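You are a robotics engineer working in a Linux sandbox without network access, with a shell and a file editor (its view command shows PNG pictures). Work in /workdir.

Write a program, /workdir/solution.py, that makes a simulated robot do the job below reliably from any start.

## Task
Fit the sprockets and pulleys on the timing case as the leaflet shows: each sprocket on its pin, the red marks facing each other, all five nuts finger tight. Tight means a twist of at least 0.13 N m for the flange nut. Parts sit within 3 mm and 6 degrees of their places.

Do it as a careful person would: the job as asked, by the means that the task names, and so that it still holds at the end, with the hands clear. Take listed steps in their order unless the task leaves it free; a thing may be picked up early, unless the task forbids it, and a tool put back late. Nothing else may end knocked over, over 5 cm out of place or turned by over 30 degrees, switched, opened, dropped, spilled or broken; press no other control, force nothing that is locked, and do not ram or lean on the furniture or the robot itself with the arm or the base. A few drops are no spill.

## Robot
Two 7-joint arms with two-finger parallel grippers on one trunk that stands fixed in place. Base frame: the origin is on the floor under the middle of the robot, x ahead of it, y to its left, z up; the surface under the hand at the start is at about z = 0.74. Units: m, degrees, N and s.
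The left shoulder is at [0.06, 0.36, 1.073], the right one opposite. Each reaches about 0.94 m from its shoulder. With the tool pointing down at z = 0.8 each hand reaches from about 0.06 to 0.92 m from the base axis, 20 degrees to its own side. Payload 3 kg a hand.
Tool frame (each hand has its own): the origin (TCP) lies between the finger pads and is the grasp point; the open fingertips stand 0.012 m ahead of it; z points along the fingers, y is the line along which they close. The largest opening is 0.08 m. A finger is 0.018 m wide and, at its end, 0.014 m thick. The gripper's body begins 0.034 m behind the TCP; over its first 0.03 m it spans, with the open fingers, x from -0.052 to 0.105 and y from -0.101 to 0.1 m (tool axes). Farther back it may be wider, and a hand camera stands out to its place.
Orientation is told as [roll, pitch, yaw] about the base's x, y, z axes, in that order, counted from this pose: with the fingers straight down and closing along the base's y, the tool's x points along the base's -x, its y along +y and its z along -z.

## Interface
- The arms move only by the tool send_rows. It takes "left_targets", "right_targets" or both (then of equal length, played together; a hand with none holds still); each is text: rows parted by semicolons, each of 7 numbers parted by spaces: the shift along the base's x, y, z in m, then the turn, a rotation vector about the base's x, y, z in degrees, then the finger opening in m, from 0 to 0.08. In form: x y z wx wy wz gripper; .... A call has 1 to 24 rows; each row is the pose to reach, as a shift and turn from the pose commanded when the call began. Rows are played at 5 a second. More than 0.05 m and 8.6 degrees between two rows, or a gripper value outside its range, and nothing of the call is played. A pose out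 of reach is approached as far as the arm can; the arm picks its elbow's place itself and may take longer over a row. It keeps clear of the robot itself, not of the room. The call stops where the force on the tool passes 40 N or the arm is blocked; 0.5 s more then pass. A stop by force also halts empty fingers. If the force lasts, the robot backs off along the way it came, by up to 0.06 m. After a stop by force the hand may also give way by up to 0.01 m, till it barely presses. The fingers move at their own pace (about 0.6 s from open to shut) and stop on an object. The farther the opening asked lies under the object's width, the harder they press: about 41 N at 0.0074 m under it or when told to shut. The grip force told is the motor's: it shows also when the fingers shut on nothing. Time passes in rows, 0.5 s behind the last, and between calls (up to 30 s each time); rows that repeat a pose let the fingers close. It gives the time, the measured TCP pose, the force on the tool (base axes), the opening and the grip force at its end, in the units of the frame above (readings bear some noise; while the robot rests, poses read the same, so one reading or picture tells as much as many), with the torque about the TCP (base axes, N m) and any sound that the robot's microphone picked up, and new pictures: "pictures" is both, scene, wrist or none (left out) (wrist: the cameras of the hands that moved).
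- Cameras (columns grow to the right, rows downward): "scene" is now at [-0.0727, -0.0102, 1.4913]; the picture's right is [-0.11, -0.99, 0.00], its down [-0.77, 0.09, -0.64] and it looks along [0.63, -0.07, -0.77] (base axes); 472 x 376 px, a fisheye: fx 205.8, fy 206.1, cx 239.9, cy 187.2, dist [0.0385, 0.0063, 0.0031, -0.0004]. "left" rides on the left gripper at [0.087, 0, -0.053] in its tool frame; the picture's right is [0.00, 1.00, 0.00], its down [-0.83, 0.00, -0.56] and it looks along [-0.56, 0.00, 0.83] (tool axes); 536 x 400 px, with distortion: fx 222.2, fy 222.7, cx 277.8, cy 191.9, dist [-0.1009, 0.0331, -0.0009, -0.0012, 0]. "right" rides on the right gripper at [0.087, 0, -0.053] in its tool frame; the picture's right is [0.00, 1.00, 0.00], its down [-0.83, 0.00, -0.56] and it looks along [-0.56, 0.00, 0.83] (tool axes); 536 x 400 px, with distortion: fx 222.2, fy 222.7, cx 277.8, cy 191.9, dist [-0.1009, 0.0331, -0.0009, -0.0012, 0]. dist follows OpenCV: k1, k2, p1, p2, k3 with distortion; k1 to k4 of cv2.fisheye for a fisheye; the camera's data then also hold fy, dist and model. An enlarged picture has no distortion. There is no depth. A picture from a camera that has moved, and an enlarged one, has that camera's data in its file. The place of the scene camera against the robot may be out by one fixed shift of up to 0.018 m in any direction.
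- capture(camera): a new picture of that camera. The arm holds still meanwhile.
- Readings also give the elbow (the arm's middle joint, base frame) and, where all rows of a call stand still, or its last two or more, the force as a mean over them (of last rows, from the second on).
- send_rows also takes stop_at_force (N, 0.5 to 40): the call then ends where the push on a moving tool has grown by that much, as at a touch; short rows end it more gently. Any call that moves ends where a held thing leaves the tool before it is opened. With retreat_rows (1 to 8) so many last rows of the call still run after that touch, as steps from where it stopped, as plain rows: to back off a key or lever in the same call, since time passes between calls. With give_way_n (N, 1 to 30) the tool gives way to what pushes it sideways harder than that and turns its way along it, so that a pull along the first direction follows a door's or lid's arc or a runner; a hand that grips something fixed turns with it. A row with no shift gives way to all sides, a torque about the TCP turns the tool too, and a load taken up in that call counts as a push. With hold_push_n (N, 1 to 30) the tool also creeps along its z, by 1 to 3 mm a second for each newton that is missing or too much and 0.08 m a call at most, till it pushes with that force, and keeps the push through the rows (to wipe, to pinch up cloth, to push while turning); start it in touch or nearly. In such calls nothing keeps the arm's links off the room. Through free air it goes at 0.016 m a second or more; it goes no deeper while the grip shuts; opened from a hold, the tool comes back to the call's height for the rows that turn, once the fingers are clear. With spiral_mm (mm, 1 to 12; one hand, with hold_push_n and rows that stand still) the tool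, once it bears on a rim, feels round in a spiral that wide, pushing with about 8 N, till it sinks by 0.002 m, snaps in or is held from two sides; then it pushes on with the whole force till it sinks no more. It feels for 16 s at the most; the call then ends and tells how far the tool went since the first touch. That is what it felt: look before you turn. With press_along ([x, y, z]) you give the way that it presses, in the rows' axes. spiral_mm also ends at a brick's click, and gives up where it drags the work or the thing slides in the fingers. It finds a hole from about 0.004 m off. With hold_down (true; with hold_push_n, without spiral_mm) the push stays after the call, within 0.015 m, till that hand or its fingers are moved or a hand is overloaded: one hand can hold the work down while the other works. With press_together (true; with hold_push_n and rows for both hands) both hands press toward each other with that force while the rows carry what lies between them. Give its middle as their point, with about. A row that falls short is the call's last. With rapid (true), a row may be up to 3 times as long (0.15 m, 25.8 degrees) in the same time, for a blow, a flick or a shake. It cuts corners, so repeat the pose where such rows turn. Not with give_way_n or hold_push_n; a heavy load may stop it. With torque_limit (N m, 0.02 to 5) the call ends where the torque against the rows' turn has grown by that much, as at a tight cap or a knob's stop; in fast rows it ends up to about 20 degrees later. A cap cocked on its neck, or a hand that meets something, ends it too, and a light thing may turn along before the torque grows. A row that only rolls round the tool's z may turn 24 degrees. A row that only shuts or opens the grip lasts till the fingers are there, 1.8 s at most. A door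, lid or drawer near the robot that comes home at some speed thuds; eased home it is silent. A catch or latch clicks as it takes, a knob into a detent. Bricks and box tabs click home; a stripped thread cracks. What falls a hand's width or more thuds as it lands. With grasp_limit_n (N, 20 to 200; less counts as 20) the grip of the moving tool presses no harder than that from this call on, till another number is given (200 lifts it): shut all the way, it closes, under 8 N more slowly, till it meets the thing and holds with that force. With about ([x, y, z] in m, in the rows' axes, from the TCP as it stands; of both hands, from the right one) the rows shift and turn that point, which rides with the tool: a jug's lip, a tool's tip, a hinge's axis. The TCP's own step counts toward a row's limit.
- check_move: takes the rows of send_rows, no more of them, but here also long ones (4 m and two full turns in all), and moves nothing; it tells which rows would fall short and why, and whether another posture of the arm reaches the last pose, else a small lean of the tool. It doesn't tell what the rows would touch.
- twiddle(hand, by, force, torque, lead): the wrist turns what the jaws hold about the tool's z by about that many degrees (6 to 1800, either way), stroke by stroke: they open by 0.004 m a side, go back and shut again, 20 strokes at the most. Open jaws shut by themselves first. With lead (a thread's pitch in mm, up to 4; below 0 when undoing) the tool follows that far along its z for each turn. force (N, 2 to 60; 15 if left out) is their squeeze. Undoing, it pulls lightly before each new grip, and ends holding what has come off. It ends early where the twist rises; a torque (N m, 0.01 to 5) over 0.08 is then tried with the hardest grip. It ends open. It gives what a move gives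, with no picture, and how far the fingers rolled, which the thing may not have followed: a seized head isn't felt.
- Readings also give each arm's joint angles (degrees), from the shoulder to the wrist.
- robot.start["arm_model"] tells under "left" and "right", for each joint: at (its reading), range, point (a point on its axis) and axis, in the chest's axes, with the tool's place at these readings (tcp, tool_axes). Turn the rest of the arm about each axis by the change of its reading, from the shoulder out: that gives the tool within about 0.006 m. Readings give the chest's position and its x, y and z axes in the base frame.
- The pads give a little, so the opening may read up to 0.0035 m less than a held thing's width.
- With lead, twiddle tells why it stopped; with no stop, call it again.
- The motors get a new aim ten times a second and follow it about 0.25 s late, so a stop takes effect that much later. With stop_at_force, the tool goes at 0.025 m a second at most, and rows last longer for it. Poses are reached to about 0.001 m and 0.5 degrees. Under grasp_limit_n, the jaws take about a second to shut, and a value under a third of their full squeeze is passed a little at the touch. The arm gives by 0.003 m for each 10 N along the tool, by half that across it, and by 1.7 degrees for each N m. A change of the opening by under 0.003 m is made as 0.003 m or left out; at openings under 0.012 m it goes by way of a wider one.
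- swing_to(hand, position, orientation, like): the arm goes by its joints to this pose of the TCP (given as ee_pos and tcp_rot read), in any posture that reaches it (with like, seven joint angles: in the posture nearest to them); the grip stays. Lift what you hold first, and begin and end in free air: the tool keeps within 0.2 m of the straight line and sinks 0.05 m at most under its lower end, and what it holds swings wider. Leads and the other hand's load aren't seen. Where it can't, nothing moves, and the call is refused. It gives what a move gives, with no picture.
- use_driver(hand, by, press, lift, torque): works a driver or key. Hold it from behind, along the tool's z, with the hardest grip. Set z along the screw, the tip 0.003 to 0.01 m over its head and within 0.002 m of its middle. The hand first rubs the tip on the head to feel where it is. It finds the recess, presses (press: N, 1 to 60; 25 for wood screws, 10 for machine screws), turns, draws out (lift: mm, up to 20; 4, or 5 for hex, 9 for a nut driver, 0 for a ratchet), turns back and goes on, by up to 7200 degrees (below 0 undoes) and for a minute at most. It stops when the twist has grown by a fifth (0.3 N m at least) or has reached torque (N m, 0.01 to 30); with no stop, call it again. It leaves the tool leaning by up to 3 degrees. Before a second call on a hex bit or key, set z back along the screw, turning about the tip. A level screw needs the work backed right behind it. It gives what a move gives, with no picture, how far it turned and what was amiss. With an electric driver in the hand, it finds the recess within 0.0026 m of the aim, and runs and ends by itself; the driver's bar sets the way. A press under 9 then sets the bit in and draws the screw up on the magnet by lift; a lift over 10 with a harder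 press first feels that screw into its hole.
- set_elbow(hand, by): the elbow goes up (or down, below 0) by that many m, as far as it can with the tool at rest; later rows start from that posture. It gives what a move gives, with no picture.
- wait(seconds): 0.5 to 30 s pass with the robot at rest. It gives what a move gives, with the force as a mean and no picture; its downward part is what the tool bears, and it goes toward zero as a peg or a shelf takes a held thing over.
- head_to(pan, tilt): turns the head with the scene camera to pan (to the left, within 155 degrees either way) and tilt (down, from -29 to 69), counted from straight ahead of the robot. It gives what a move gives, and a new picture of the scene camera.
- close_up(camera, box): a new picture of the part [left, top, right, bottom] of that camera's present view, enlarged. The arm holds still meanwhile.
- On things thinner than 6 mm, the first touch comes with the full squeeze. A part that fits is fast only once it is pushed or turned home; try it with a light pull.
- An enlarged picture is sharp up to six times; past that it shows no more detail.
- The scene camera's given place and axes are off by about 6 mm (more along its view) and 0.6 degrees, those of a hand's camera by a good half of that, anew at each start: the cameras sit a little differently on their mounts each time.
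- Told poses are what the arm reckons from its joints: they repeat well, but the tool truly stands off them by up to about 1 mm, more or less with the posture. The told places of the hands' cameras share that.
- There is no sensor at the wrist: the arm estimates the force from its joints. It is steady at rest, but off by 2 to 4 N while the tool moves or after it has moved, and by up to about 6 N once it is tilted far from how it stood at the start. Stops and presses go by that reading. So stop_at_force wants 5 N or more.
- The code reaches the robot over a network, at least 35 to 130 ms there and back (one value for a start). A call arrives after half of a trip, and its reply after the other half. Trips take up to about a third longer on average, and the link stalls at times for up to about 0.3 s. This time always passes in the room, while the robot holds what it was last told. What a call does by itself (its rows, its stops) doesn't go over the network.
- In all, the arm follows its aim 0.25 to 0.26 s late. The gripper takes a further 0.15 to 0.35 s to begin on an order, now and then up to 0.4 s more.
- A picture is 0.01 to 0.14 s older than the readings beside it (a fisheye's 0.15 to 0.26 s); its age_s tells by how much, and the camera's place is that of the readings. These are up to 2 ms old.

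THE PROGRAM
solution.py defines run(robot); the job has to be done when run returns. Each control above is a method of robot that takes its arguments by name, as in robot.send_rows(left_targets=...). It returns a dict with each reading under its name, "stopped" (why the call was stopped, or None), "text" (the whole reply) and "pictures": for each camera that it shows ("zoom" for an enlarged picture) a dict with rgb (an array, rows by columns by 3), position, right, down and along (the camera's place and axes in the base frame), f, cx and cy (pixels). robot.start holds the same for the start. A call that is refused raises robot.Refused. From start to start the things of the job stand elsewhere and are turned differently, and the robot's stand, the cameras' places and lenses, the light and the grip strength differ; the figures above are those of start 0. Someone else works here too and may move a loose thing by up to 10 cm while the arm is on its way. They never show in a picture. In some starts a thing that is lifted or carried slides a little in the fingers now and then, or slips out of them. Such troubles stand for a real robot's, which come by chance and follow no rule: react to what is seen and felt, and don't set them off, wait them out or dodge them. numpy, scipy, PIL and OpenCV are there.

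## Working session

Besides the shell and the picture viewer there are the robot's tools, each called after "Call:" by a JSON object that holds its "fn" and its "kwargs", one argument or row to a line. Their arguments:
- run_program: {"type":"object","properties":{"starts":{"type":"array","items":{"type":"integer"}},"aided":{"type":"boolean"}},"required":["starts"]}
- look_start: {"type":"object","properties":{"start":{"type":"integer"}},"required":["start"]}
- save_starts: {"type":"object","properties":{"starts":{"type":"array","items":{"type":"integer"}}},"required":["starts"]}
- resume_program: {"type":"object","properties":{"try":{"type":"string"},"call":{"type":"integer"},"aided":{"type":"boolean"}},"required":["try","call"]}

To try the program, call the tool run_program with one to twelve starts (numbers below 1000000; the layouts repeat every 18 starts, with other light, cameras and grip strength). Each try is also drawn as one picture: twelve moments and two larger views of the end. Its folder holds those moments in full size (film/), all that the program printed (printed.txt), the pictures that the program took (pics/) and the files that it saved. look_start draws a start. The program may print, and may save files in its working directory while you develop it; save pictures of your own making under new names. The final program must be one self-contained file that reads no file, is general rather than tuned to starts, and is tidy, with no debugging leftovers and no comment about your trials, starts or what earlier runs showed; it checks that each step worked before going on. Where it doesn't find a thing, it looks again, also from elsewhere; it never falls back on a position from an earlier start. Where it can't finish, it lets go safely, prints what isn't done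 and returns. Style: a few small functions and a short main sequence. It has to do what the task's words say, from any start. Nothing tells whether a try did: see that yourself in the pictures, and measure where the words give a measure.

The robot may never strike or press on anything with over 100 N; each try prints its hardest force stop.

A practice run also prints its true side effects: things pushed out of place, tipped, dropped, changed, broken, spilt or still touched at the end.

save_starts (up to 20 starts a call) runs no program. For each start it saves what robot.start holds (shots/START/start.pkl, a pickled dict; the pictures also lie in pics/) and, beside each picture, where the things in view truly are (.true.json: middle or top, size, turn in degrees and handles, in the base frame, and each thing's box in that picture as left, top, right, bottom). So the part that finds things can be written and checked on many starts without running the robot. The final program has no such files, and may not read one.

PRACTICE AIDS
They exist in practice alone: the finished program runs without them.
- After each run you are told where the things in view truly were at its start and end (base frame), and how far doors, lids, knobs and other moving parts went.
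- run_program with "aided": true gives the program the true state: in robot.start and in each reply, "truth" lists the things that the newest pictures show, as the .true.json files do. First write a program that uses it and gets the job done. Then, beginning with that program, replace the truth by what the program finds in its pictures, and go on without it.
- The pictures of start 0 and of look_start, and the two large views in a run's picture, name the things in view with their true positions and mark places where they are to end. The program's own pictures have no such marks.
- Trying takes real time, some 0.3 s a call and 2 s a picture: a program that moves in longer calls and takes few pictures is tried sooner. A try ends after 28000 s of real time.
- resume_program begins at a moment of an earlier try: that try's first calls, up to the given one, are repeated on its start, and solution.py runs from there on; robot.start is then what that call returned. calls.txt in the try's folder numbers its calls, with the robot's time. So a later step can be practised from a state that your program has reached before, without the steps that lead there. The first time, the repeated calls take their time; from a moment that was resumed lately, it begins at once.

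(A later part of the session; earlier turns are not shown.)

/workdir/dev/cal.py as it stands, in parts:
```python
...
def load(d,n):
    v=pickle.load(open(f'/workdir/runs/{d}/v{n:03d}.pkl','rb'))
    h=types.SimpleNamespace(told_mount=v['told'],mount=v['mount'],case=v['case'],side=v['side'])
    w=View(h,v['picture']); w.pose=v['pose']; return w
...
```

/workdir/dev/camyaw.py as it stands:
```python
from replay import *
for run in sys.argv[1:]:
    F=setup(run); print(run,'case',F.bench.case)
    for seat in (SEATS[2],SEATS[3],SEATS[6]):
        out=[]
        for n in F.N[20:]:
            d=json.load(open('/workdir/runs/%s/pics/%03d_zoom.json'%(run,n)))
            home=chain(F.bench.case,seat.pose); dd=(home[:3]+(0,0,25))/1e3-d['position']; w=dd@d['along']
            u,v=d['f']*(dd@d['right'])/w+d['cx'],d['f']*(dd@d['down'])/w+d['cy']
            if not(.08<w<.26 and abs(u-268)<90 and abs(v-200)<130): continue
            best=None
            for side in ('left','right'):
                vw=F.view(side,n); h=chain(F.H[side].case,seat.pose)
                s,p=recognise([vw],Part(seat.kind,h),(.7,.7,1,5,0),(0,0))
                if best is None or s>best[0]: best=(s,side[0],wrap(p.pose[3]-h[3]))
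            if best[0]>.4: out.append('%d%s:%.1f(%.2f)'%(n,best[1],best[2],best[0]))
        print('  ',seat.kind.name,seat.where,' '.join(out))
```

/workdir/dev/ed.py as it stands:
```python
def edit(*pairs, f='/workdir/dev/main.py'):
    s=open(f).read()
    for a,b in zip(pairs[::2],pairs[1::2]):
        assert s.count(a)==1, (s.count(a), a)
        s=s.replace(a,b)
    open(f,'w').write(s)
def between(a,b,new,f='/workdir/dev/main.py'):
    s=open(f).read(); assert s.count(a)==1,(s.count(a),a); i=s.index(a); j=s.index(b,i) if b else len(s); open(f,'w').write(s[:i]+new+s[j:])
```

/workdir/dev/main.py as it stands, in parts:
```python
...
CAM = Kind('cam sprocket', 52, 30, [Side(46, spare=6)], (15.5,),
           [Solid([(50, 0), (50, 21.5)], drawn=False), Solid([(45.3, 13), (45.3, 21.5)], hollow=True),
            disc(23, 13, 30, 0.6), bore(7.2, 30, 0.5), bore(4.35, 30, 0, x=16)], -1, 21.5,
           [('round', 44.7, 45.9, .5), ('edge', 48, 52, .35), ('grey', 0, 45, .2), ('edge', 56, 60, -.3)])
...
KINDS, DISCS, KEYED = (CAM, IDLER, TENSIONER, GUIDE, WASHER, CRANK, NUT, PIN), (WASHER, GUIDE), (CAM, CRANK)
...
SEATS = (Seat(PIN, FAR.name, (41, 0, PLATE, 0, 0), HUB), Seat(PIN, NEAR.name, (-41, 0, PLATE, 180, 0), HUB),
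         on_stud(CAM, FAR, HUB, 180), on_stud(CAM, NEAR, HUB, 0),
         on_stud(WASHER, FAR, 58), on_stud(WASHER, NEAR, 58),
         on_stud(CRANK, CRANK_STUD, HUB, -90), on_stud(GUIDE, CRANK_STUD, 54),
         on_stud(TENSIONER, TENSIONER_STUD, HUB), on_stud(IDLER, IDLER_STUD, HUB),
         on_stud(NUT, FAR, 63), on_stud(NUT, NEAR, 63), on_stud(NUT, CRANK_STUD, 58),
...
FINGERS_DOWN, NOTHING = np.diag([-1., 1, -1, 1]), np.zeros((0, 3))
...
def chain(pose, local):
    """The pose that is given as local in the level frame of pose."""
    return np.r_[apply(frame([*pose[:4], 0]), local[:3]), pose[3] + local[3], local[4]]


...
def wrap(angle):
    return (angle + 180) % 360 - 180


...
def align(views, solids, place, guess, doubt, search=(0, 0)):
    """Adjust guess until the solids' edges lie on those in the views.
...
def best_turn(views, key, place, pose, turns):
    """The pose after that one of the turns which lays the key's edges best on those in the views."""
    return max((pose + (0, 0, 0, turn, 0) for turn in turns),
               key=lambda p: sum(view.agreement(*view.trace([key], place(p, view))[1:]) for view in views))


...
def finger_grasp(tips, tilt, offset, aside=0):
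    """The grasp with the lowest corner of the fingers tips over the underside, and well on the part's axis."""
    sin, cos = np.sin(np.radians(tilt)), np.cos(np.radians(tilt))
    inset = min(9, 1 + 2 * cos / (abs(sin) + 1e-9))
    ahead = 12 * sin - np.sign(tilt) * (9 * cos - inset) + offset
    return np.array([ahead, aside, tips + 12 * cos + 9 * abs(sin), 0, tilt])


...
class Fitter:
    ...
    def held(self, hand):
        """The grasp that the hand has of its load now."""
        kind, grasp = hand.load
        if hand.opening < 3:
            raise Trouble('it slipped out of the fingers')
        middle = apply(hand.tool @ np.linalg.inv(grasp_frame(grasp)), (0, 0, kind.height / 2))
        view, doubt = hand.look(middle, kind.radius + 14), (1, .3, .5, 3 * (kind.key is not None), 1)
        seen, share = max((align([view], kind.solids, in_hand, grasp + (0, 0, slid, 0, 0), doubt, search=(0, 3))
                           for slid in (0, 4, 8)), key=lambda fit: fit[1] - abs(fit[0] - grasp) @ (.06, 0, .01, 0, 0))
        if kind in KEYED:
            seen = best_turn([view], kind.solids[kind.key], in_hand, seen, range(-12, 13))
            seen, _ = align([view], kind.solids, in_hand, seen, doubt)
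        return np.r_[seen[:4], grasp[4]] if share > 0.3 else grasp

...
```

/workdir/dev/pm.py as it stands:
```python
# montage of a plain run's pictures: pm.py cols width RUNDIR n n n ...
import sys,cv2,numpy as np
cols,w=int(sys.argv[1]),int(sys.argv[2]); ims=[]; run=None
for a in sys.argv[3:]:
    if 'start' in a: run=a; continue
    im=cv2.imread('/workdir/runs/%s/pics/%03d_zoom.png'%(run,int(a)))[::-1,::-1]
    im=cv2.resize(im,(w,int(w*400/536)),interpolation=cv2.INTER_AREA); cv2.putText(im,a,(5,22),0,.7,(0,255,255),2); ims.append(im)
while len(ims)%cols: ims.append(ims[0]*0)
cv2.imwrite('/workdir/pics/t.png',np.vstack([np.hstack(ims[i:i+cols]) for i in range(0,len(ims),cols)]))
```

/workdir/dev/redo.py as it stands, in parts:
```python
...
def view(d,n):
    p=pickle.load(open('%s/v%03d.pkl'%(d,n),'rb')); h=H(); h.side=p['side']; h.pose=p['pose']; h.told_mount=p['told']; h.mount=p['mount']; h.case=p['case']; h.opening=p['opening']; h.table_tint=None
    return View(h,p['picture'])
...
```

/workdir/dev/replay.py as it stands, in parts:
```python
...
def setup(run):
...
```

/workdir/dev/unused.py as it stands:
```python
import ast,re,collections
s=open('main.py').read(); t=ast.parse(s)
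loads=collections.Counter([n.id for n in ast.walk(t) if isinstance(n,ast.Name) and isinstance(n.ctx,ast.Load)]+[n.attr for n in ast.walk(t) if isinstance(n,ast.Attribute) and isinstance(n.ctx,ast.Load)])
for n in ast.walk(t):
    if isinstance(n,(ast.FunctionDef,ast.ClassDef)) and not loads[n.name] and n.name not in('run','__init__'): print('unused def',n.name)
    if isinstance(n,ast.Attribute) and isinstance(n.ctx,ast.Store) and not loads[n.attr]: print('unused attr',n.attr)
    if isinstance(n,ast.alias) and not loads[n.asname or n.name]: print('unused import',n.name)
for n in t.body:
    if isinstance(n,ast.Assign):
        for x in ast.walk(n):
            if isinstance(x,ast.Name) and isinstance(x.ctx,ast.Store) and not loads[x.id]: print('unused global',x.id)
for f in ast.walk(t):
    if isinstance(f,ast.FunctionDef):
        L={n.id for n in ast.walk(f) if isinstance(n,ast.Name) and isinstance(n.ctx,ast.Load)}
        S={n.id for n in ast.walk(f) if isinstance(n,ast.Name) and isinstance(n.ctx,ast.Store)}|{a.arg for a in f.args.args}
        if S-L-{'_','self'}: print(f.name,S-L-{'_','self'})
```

View /workdir/pics/t.png

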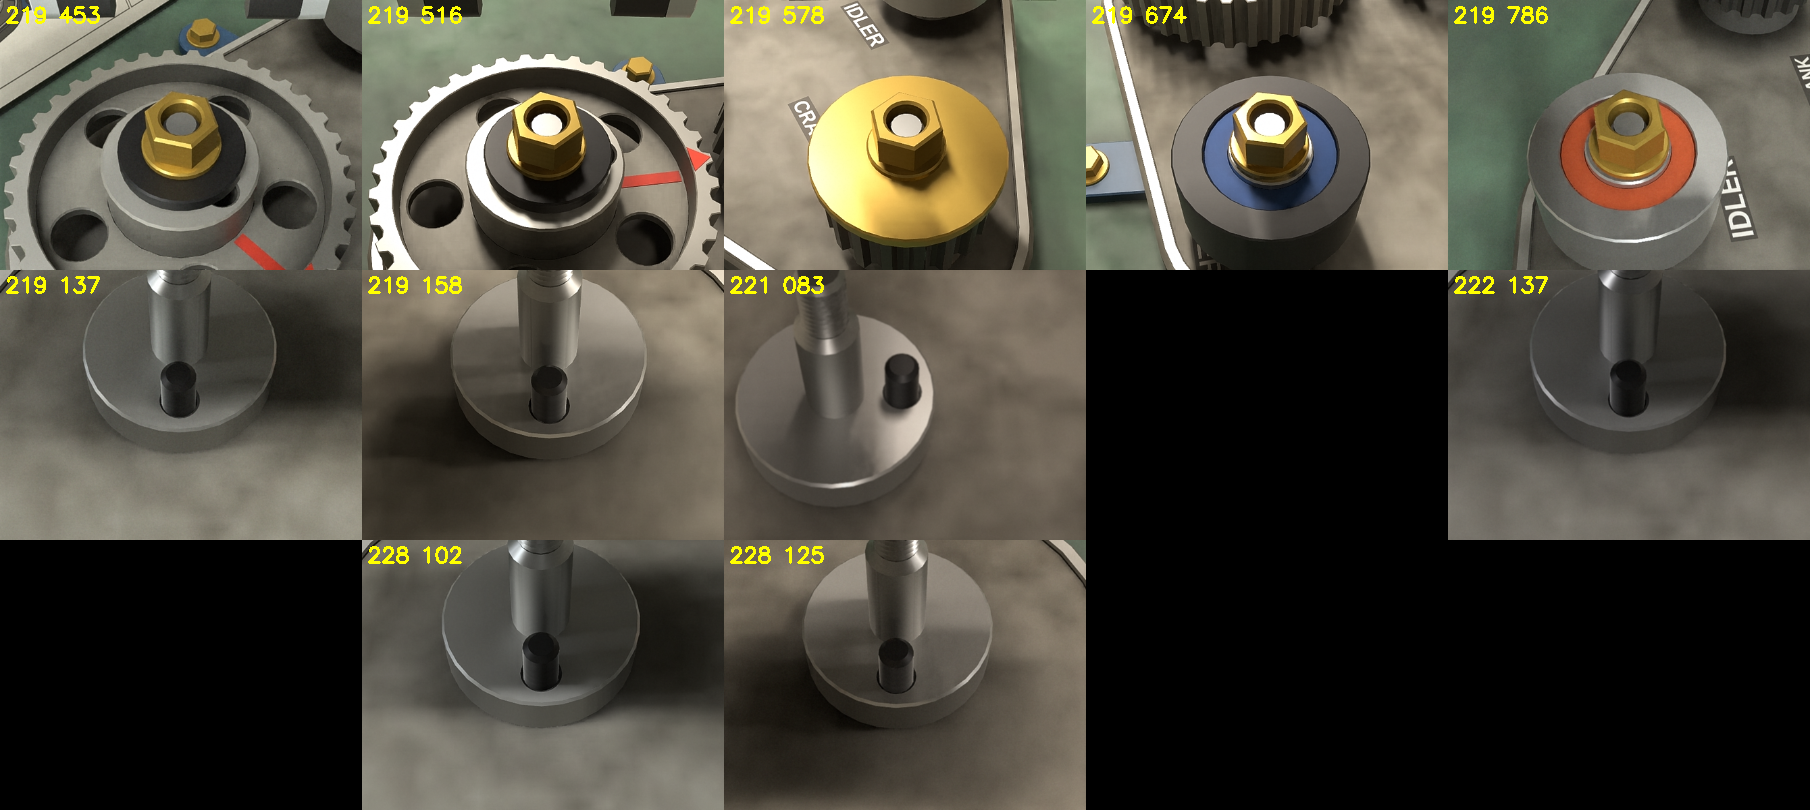

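```bash
cd /workdir/dev; sel(){ ls ../runs/$1/pics | grep zoom.png | sed 's/_zoom.png//' | awk -v a=$2 '$1+0>a' | head -5 | sed 's/^0*//' | tr '\n' ' '; }; python pm.py 5 380 042_start221 $(sel 042_start221 83) 042_start222 $(sel 042_start222 137)
```

```text
(no output)
```

View /workdir/pics/t.png

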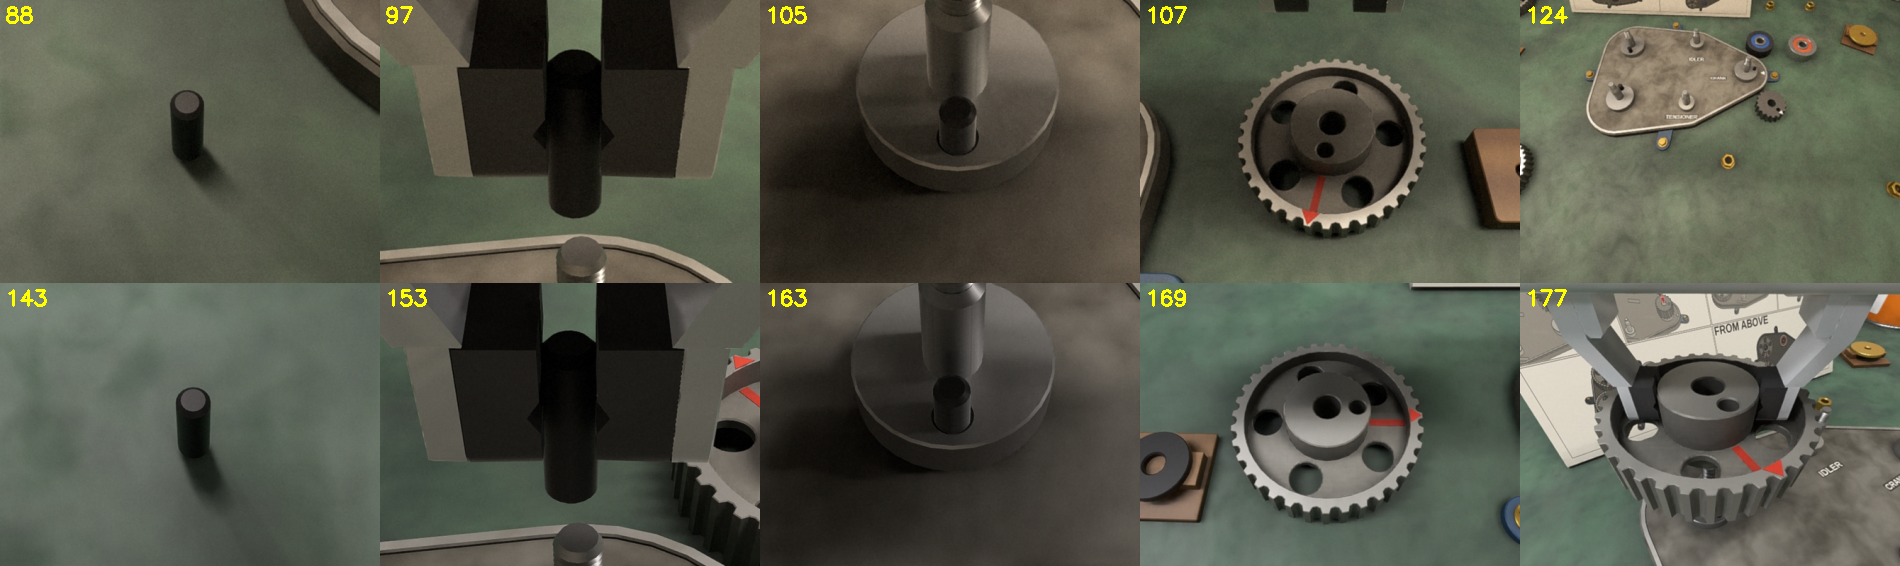

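```bash
cd /workdir/dev; python camyaw.py 042_start225 042_start222 | cut -c1-200; cd ../runs; ls -d */ | tr '\n' ' ' | cut -c1-1800; echo; f=$(grep -l "RESISTS True" */log.txt | tail -1); echo $f; grep -E "twid|RESISTS" $f | cut -c1-520 | head -14
```

```text
042_start225 case [609.9  165.05 740.13   0.03   0.  ]
   cam sprocket far cam 125l:1.0(0.78) 177l:-0.5(0.68) 361l:-0.4(0.66)
   cam sprocket near cam 152r:-4.3(0.86) 197l:-101.8(0.67) 431r:-3.0(0.67)
   crank sprocket crank 224r:1.8(0.75)
042_start222 case [660.01  63.78 740.01   0.13   0.  ]
   cam sprocket far cam 187l:2.3(0.87) 223l:1.2(0.69) 423r:-116.4(0.68)
   cam sprocket near cam 206l:-1.7(0.84) 243l:-84.5(0.68) 495l:-58.0(0.71)
   crank sprocket crank 267r:-1.1(0.60)
002_start1/ 003_start0/ 004_start0/ 005_start0/ 007_start0/ 008_start0/ 009_start0/ 010_start0/ 011_start0/ 011_start1/ 011_start10/ 011_start11/ 011_start2/ 011_start3/ 011_start4/ 011_start5/ 011_start6/ 011_start7/ 011_start8/ 011_start9/ 012_start0/ 013_start0/ 014_start0/ 015_start0/ 016_start1/ 016_start12/ 016_start13/ 016_start14/ 016_start15/ 016_start2/ 016_start3/ 016_start4/ 016_start5/ 017_start3/ 018_start3/ 019_start0/ 020_start1/ 020_start10/ 020_start11/ 020_start12/ 020_start2/ 020_start6/ 021_start6/ 022_start6/ 023_start12/ 023_start18/ 023_start21/ 023_start22/ 023_start23/ 023_start25/ 024_start26/ 024_start27/ 024_start31/ 024_start32/ 025_start26/ 025_start27/ 025_start31/ 025_start32/ 026_start13/ 026_start14/ 026_start15/ 026_start16/ 026_start17/ 026_start21/ 026_start23/ 026_start8/ 026_start9/ 027_start19/ 027_start20/ 027_start24/ 027_start28/ 028_start14/ 028_start20/ 028_start23/ 028_start24/ 028_start29/ 028_start30/ 028_start33/ 028_start34/ 028_start8/ 029_start23/ 029_start24/ 029_start29/ 029_start35/ 029_start36/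 029_start37/ 030_start100/ 030_start101/ 030_start102/ 030_start103/ 030_start104/ 030_start105/ 030_start106/ 030_start107/ 030_start108/ 030_start109/ 030_start110/ 030_start111/ 031_start112/ 031_start113/ 031_start114/ 031_start115/ 031_start116/ 031_start117/ 031_start119/ 031_start121/ 031_start128/ 031_start132/ 031_start137/ 031_start150/ 033_start112/ 034_start114/ 035_start114/ 036_start110/ 036_start113/ 036_start114/ 036_start132/ 037_start113/ 038_start101/ 038_start11/ 038_start137/ 038_start155/ 038_start173/ 038_start191/ 039_start202/ 039_start203/ 039_start204/ 039_start209/ 039_start210/ 039_start211/ 039_start212/ 039_start213/ 039_start214/ 039_start215/ 039_start216/ 039_start217/ 041_start215/ 041_sta

035_start114/log.txt
  862.0   243 c41        twid l 1 [602.7  63.  826. ] [0.2, 0.7, 148.4] F [1.9, -0.9, -0.8] T -0.03 g26.4 {'hand': 'left', 'by': 720, 'force': 45, 'torque': 0.25, 'lead': 1.5}  ['fingers rolled: 720.0', 'strokes: 5']
  881.2   286 c59   RESISTS False
  930.4   387 c60        twid l 1 [602.4  63.3 823.1] [0.1, 0.4, 149.9] F [1.2, -1.1, 0.1] T 0.03 g29.4 {'hand': 'left', 'by': 720, 'force': 45, 'torque': 0.25, 'lead': 1.5}  ['fingers rolled: 720.0', 'strokes: 5']
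  949.5   430 c78   RESISTS False
 1005.6   566 c79        twid l 1 [602.7  63.2 822.5] [0.7, -2.2, -48.1] F [0.7, -3.0, -1.1] T -0.04 g29.1 {'hand': 'left', 'by': 720, 'force': 45, 'torque': 0.25, 'lead': 1.5} STOP the twist at the wrist rose to the torque asked for ['fingers rolled: 606.0', 'strokes: 6']
 1010.7   584 c84   RESISTS True
```

Call:
{"fn": "save_starts", "kwargs": {
  "starts": [218,219,220,221,222,223,224,225,226,227,228,229]
}}

```text
shots/218: start.pkl, pics/000_scene.true.json, pics/000_right.true.json, pics/000_left.true.json
shots/219: start.pkl, pics/000_scene.true.json, pics/000_right.true.json, pics/000_left.true.json
shots/220: start.pkl, pics/000_scene.true.json, pics/000_right.true.json, pics/000_left.true.json
shots/221: start.pkl, pics/000_scene.true.json, pics/000_right.true.json, pics/000_left.true.json
shots/222: start.pkl, pics/000_scene.true.json, pics/000_right.true.json, pics/000_left.true.json
shots/223: start.pkl, pics/000_scene.true.json, pics/000_right.true.json, pics/000_left.true.json
shots/224: start.pkl, pics/000_scene.true.json, pics/000_right.true.json, pics/000_left.true.json
shots/225: start.pkl, pics/000_scene.true.json, pics/000_right.true.json, pics/000_left.true.json
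shots/226: start.pkl, pics/000_scene.true.json, pics/000_right.true.json, pics/000_left.true.json
shots/227: start.pkl, pics/000_scene.true.json, pics/000_right.true.json, pics/000_left.true.json
shots/228: start.pkl, pics/000_scene.true.json, pics/000_right.true.json, pics/000_left.true.json
shots/229: start.pkl, pics/000_scene.true.json, pics/000_right.true.json, pics/000_left.true.json
```

```bash
cd /workdir/dev; rm -f ../runs/042_start22[25]/cal.pkl; python pm.py 4 480 042_start225 $(ls ../runs/042_start225/pics | grep zoom.png | sed 's/_zoom.png//' | awk '$1+0>100 && $1+0<160' | sed 's/^0*//' | tr '\n' ' ')
```

```text
(no output)
```

View /workdir/pics/t.png

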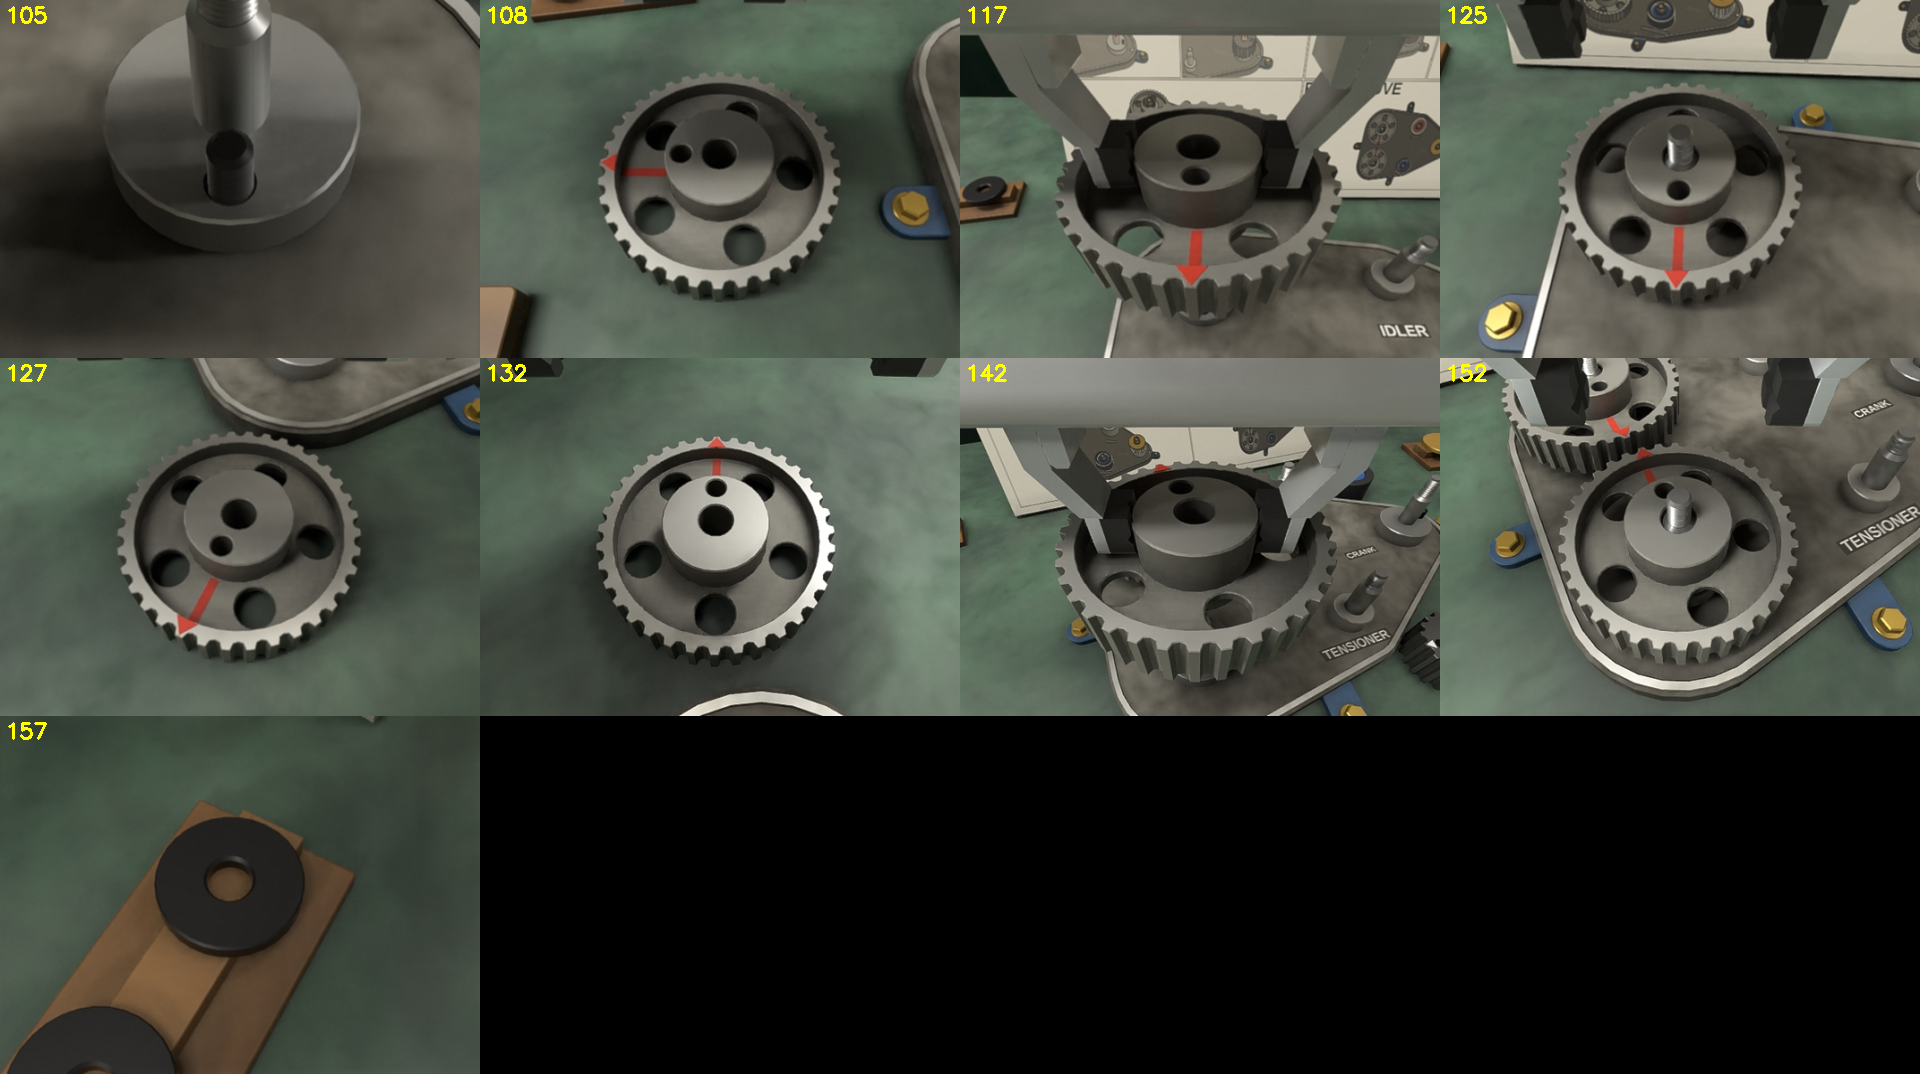

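```bash
cd /workdir/dev; cat > h3.py <<'E'
from replay import *
TRUE={218:(2,0),219:(2,-2),220:(-1,-1),221:(1,-2),222:(3,-3),223:(3,-1),224:(2,-1),225:(1,-5),226:(2,-2),227:(2,-2),228:(2,-2),229:(-2,-1)}
doubt=(1,.3,.5,3,1); D=[]
for st in map(int,sys.argv[1:]):
    run='042_start%d'%st; F=setup(run)
    for k,seat in enumerate(SEATS[2:4]):
        last=None
        for i,n in enumerate(F.N[20:-1],20):
            d=json.load(open('/workdir/runs/%s/pics/%03d_zoom.json'%(run,n)))
            if abs(d['position'][2]*1e3-918)>8 or n>300: continue
            for side in ('left','right'):
                v=F.view(side,n); home=chain(F.H[side].case,seat.pose)
                if abs(v.tool[2,3]-865)>2 or np.hypot(*(v.tool[:2,3]-home[:2]))>2.5: continue
                ty=Rotation.from_matrix((v.tool@FINGERS_DOWN)[:3,:3]).as_euler('xyz',degrees=True)[2]
                g=finger_grasp(15.5,0,0)+(0,0,0,round(wrap(ty-home[3])/10)*10,0)
                seen,share=max((align([v],CAM.solids,in_hand,g+(0,0,s,0,0),doubt,search=(0,3)) for s in (0,4,8)),key=lambda f:f[1]-abs(f[0]-g)@(.06,0,.01,0,0))
                if share>.5 and abs(seen-g)[0]<1.6 and (last is None or last[0]!=n or share>last[4]) and (last is None or last[0]==n): last=(n,side,g,seen,share,v)
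        if not last: print(st,seat.where,'none'); continue
        n,side,g,seen,share,v=last
        sc=best_turn([v],CAM.solids[-1],in_hand,seen,range(-12,13)); new,s2=align([v],CAM.solids,in_hand,sc,doubt)
        print(st,seat.where,n,side[0],'turn',g[3],'old',seen-g,'%.2f'%share,'scan %.1f new %.1f'%(sc[3]-g[3],new[3]-g[3]),'true end',TRUE[st][k],flush=True)
        D.append((st,k,n,side,g,seen,new,TRUE[st][k]))
pickle.dump(D,open('/tmp/held.pkl','wb'))
E
timeout 560 python h3.py 218 219 220 221 222 223 224 225 226 227 228 229
```

```text
218 far cam 119 l turn 150.0 old [-0.58  0.08 -0.31  0.27  0.11] 0.72 scan 0.3 new 0.5 true end 2
218 near cam 143 r turn 30.0 old [-0.58  0.07  0.03  0.02 -0.14] 0.75 scan 2.0 new 1.3 true end 0
219 far cam 235 l turn 180.0 old [-0.59 -0.07  0.15 -0.74  0.07] 0.73 scan -0.7 new -1.2 true end 2
219 near cam 262 l turn 0.0 old [-0.86 -0.08  0.11  0.21  0.14] 0.74 scan -2.8 new -3.4 true end -2
220 far cam 133 l turn -180.0 old [0.43 0.25 0.26 0.51 0.03] 0.72 scan -2.5 new -3.0 true end -1
220 near cam 152 l turn -30.0 old [-0.43  0.24  0.02 -0.18  0.2 ] 0.75 scan -0.2 new -0.6 true end -1
221 far cam 159 r turn -180.0 old [ 0.2   0.46  0.01  0.79 -0.36] 0.72 scan -0.2 new 1.4 true end 1
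221 near cam 180 l turn -30.0 old [-0.75 -0.41 -0.17 -1.29  0.11] 0.67 scan -2.3 new -1.7 true end -2
222 far cam 177 l turn 150.0 old [ 0.26 -0.66  0.22  1.97  0.1 ] 0.74 scan 3.0 new 1.9 true end 3
222 near cam 198 l turn -20.0 old [ 0.07 -0.43  0.13 -1.06 -0.21] 0.69 scan -4.1 new -3.9 true end -3
223 far cam 117 l turn 140.0 old [-0.09 -0.47  0.17  2.54  0.22] 0.72 scan 3.5 new 2.5 true end 3
223 near cam 141 r turn 40.0 old [-1.27  0.03 -0.15 -0.29 -0.16] 0.76 scan -1.3 new -1.9 true end -1
224 far cam 115 l turn 150.0 old [ 0.62 -0.54  4.48  0.36  0.04] 0.76 scan 4.4 new 3.7 true end 2
224 near cam 137 l turn 0.0 old [-0.84 -0.5  -0.1  -0.1  -0.01] 0.78 scan -2.1 new -2.9 true end -1
225 far cam 117 l turn -180.0 old [ 0.3  -0.23 -0.07  1.06  0.09] 0.75 scan 1.1 new 2.8 true end 1
225 near cam none
226 far cam 114 l turn 160.0 old [-0.24 -0.53  0.16  1.28  0.37] 0.76 scan 1.3 new 1.0 true end 2
226 near cam 135 l turn 0.0 old [-1.38 -0.48 -0.11  0.51  0.2 ] 0.78 scan -1.5 new -2.5 true end -2
227 far cam 116 l turn 160.0 old [ 0.43 -0.58  0.24  1.15  0.25] 0.75 scan 2.2 new 1.3 true end 2
227 near cam 135 l turn 0.0 old [-0.9  -0.57 -0.27  0.28  0.07] 0.78 scan -1.7 new -3.1 true end -2
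228 far cam none
228 near cam 162 l turn 0.0 old [-0.07 -0.45 -0.14 -0.39  0.44] 0.77 scan -1.4 new -2.9 true end -2
229 far cam 191 l turn 180.0 old [ 0.46  0.54  0.33 -0.22  0.47] 0.69 scan -0.2 new -1.2 true end -2
229 near cam 209 l turn 0.0 old [-0.35  0.5  -0.05 -1.44  0.32] 0.75 scan -0.4 new -2.2 true end -1
```

```bash
cd /workdir/dev; python - <<'E'
from ed import *
edit('''        if kind in KEYED:
            seen = best_turn''','''        if kind in KEYED and seen[2] > grasp[2] + 2:  # what has slid down may have turned as well
            seen = best_turn''')
E
awk 'length>120' main.py; python unused.py; cd ../runs; grep -ho "STOP .*" */log.txt | sed -E "s/\[.*//; s/row [0-9]+/row N/; s/(left|right) hand/H/; s/[0-9.]+ (m|N)/X \1/g" | cut -c1-120 | sort | uniq -c | sort -rn | head -14; echo; grep -E "STOP .*(40 N|passed|force on the tool)" 02[3-9]*/log.txt 03*/log.txt | cut -c1-330 | head -14
```

```text
__init__ {'layer'}
    406 STOP stopped in row N (H): touch 
    319 STOP stopped in row N (H): it sank and bears again, or is held from two sides 
    111 STOP the twist at the wrist rose to the torque asked for 
     29 STOP stopped in row N (H): the held thing left the tool 
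     10 STOP stopped in row N (H): the force on the tool passed its limit at X N (the readings are from after the stop) 
      2 STOP the force on the tool passed its limit at X N (the readings are from after the stop) 
      1 STOP stopped in row N (H): the force on the tool changed by as much as was asked; the commanded pose now lies on the row

023_start22/log.txt:  366.2   406 c210       send l 2 [602.4  63.2 810.1] [0.0, 0.0, -30.2] F [-2.5, -0.1, 2.0] T -0.14 g38.1  STOP stopped in row 1 (left hand): the force on the tool passed its limit at 40 N (the readings are from after the stop) 
023_start22/log.txt:  482.8   526 c285       send r 6 [ 889.7 -335.   800.4] [0.2, -21.7, -1.8] F [-0.6, -0.4, 1.1] T 0.03 g25.8  STOP stopped in row 4 (right hand): the force on the tool passed its limit at 40 N (the readings are from after the stop) 
026_start14/log.txt:  924.9  1296 c303       twid r 1 [603.2 162.6 819.2] [-0.6, 0.5, 109.9] F [0.2, 1.0, 0.7] T 0.16 g16.5 {'hand': 'right', 'by': 1080, 'force': 45, 'torque': 0.3, 'lead': 1.5} STOP the force on the tool passed its limit at 40 N (the readings are from after the stop) ['fingers rolled: 0.0', 'strokes: 0']
027_start19/log.txt:  509.0   614 c267       send l 5 [389.2 120.3 752.4] [0.0, -0.2, -29.9] F [-0.2, -0.2, 0.8] T 0.11 g44.7 {'stop_at_force': 10} STOP stopped in row 5 (left hand): the force on the tool passed its limit at 40 N (the readings are from after the stop) 
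027_start19/log.txt:  518.3   626 c273       send l 6 [552.8  62.9 810.5] [0.1, 0.1, -29.9] F [-0.6, 1.6, -0.6] T -0.02 g34.3 {'stop_at_force': 14} STOP stopped in row 6 (left hand): the force on the tool passed its limit at 40 N (the readings are from after the stop) 
027_start28/log.txt:  345.4   418 c181       send l 5 [429.6 160.3 752.8] [0.0, 0.2, -29.9] F [-0.7, -0.4, 2.2] T 0.06 g44.5 {'stop_at_force': 10} STOP stopped in row 5 (left hand): the force on the tool passed its limit at 40 N (the readings are from after the stop) 
027_start28/log.txt:  515.0   639 c264       send l 2 [411.1 116.3 753.1] [-0.1, -0.1, -30.2] F [-1.6, -0.2, 1.5] T 0.14 g37.8  STOP stopped in row 1 (left hand): the force on the tool passed its limit at 40 N (the readings are from after the stop) 
028_start23/log.txt:  146.0   206 c77        send r 2 [570.3  64.7 782.4] [0.0, 0.0, -179.5] F [0.8, -0.7, 1.3] T 0.13 g7.0 {'hold_push_n': 8, 'spiral_mm': 3} STOP stopped in row 2 (right hand): the force on the tool passed its limit at 40 N (the readings are from after the stop) ['the right tool went since the first touch: [-0.
029_start23/log.txt:  146.6   189 c78        send r 2 [569.7  64.6 782.4] [-0.1, -0.1, -179.8] F [0.0, 0.6, 2.0] T 0.03 g7.0 {'hold_push_n': 8, 'spiral_mm': 3} STOP stopped in row 2 (right hand): the force on the tool passed its limit at 40 N (the readings are from after the stop) ['the right tool went since the first touch: [-0
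029_start36/log.txt:  717.1  1174 c373       twid r 1 [ 775.3 -115.9  814.1] [-0.5, 0.7, 87.5] F [-0.3, -0.5, -0.8] T 0.1 g16.5 {'hand': 'right', 'by': 720, 'force': 45, 'torque': 0.25, 'lead': 1.5} STOP the force on the tool passed its limit at 40 N (the readings are from after the stop) ['fingers rolled: 210.0', 'strokes: 2']
```

```bash
cd /workdir/dev; cp main.py main_v9.py; cp main.py ../solution.py; cd ..; python -c "import solution"; diff dev/main_v8.py solution.py; md5sum solution.py
```

```text
1158c1158
<         if kind in KEYED:
---
>         if kind in KEYED and seen[2] > grasp[2] + 2:  # what has slid down may have turned as well
3a716bf58a4e847aa73e714a2bd057a9  solution.py
```

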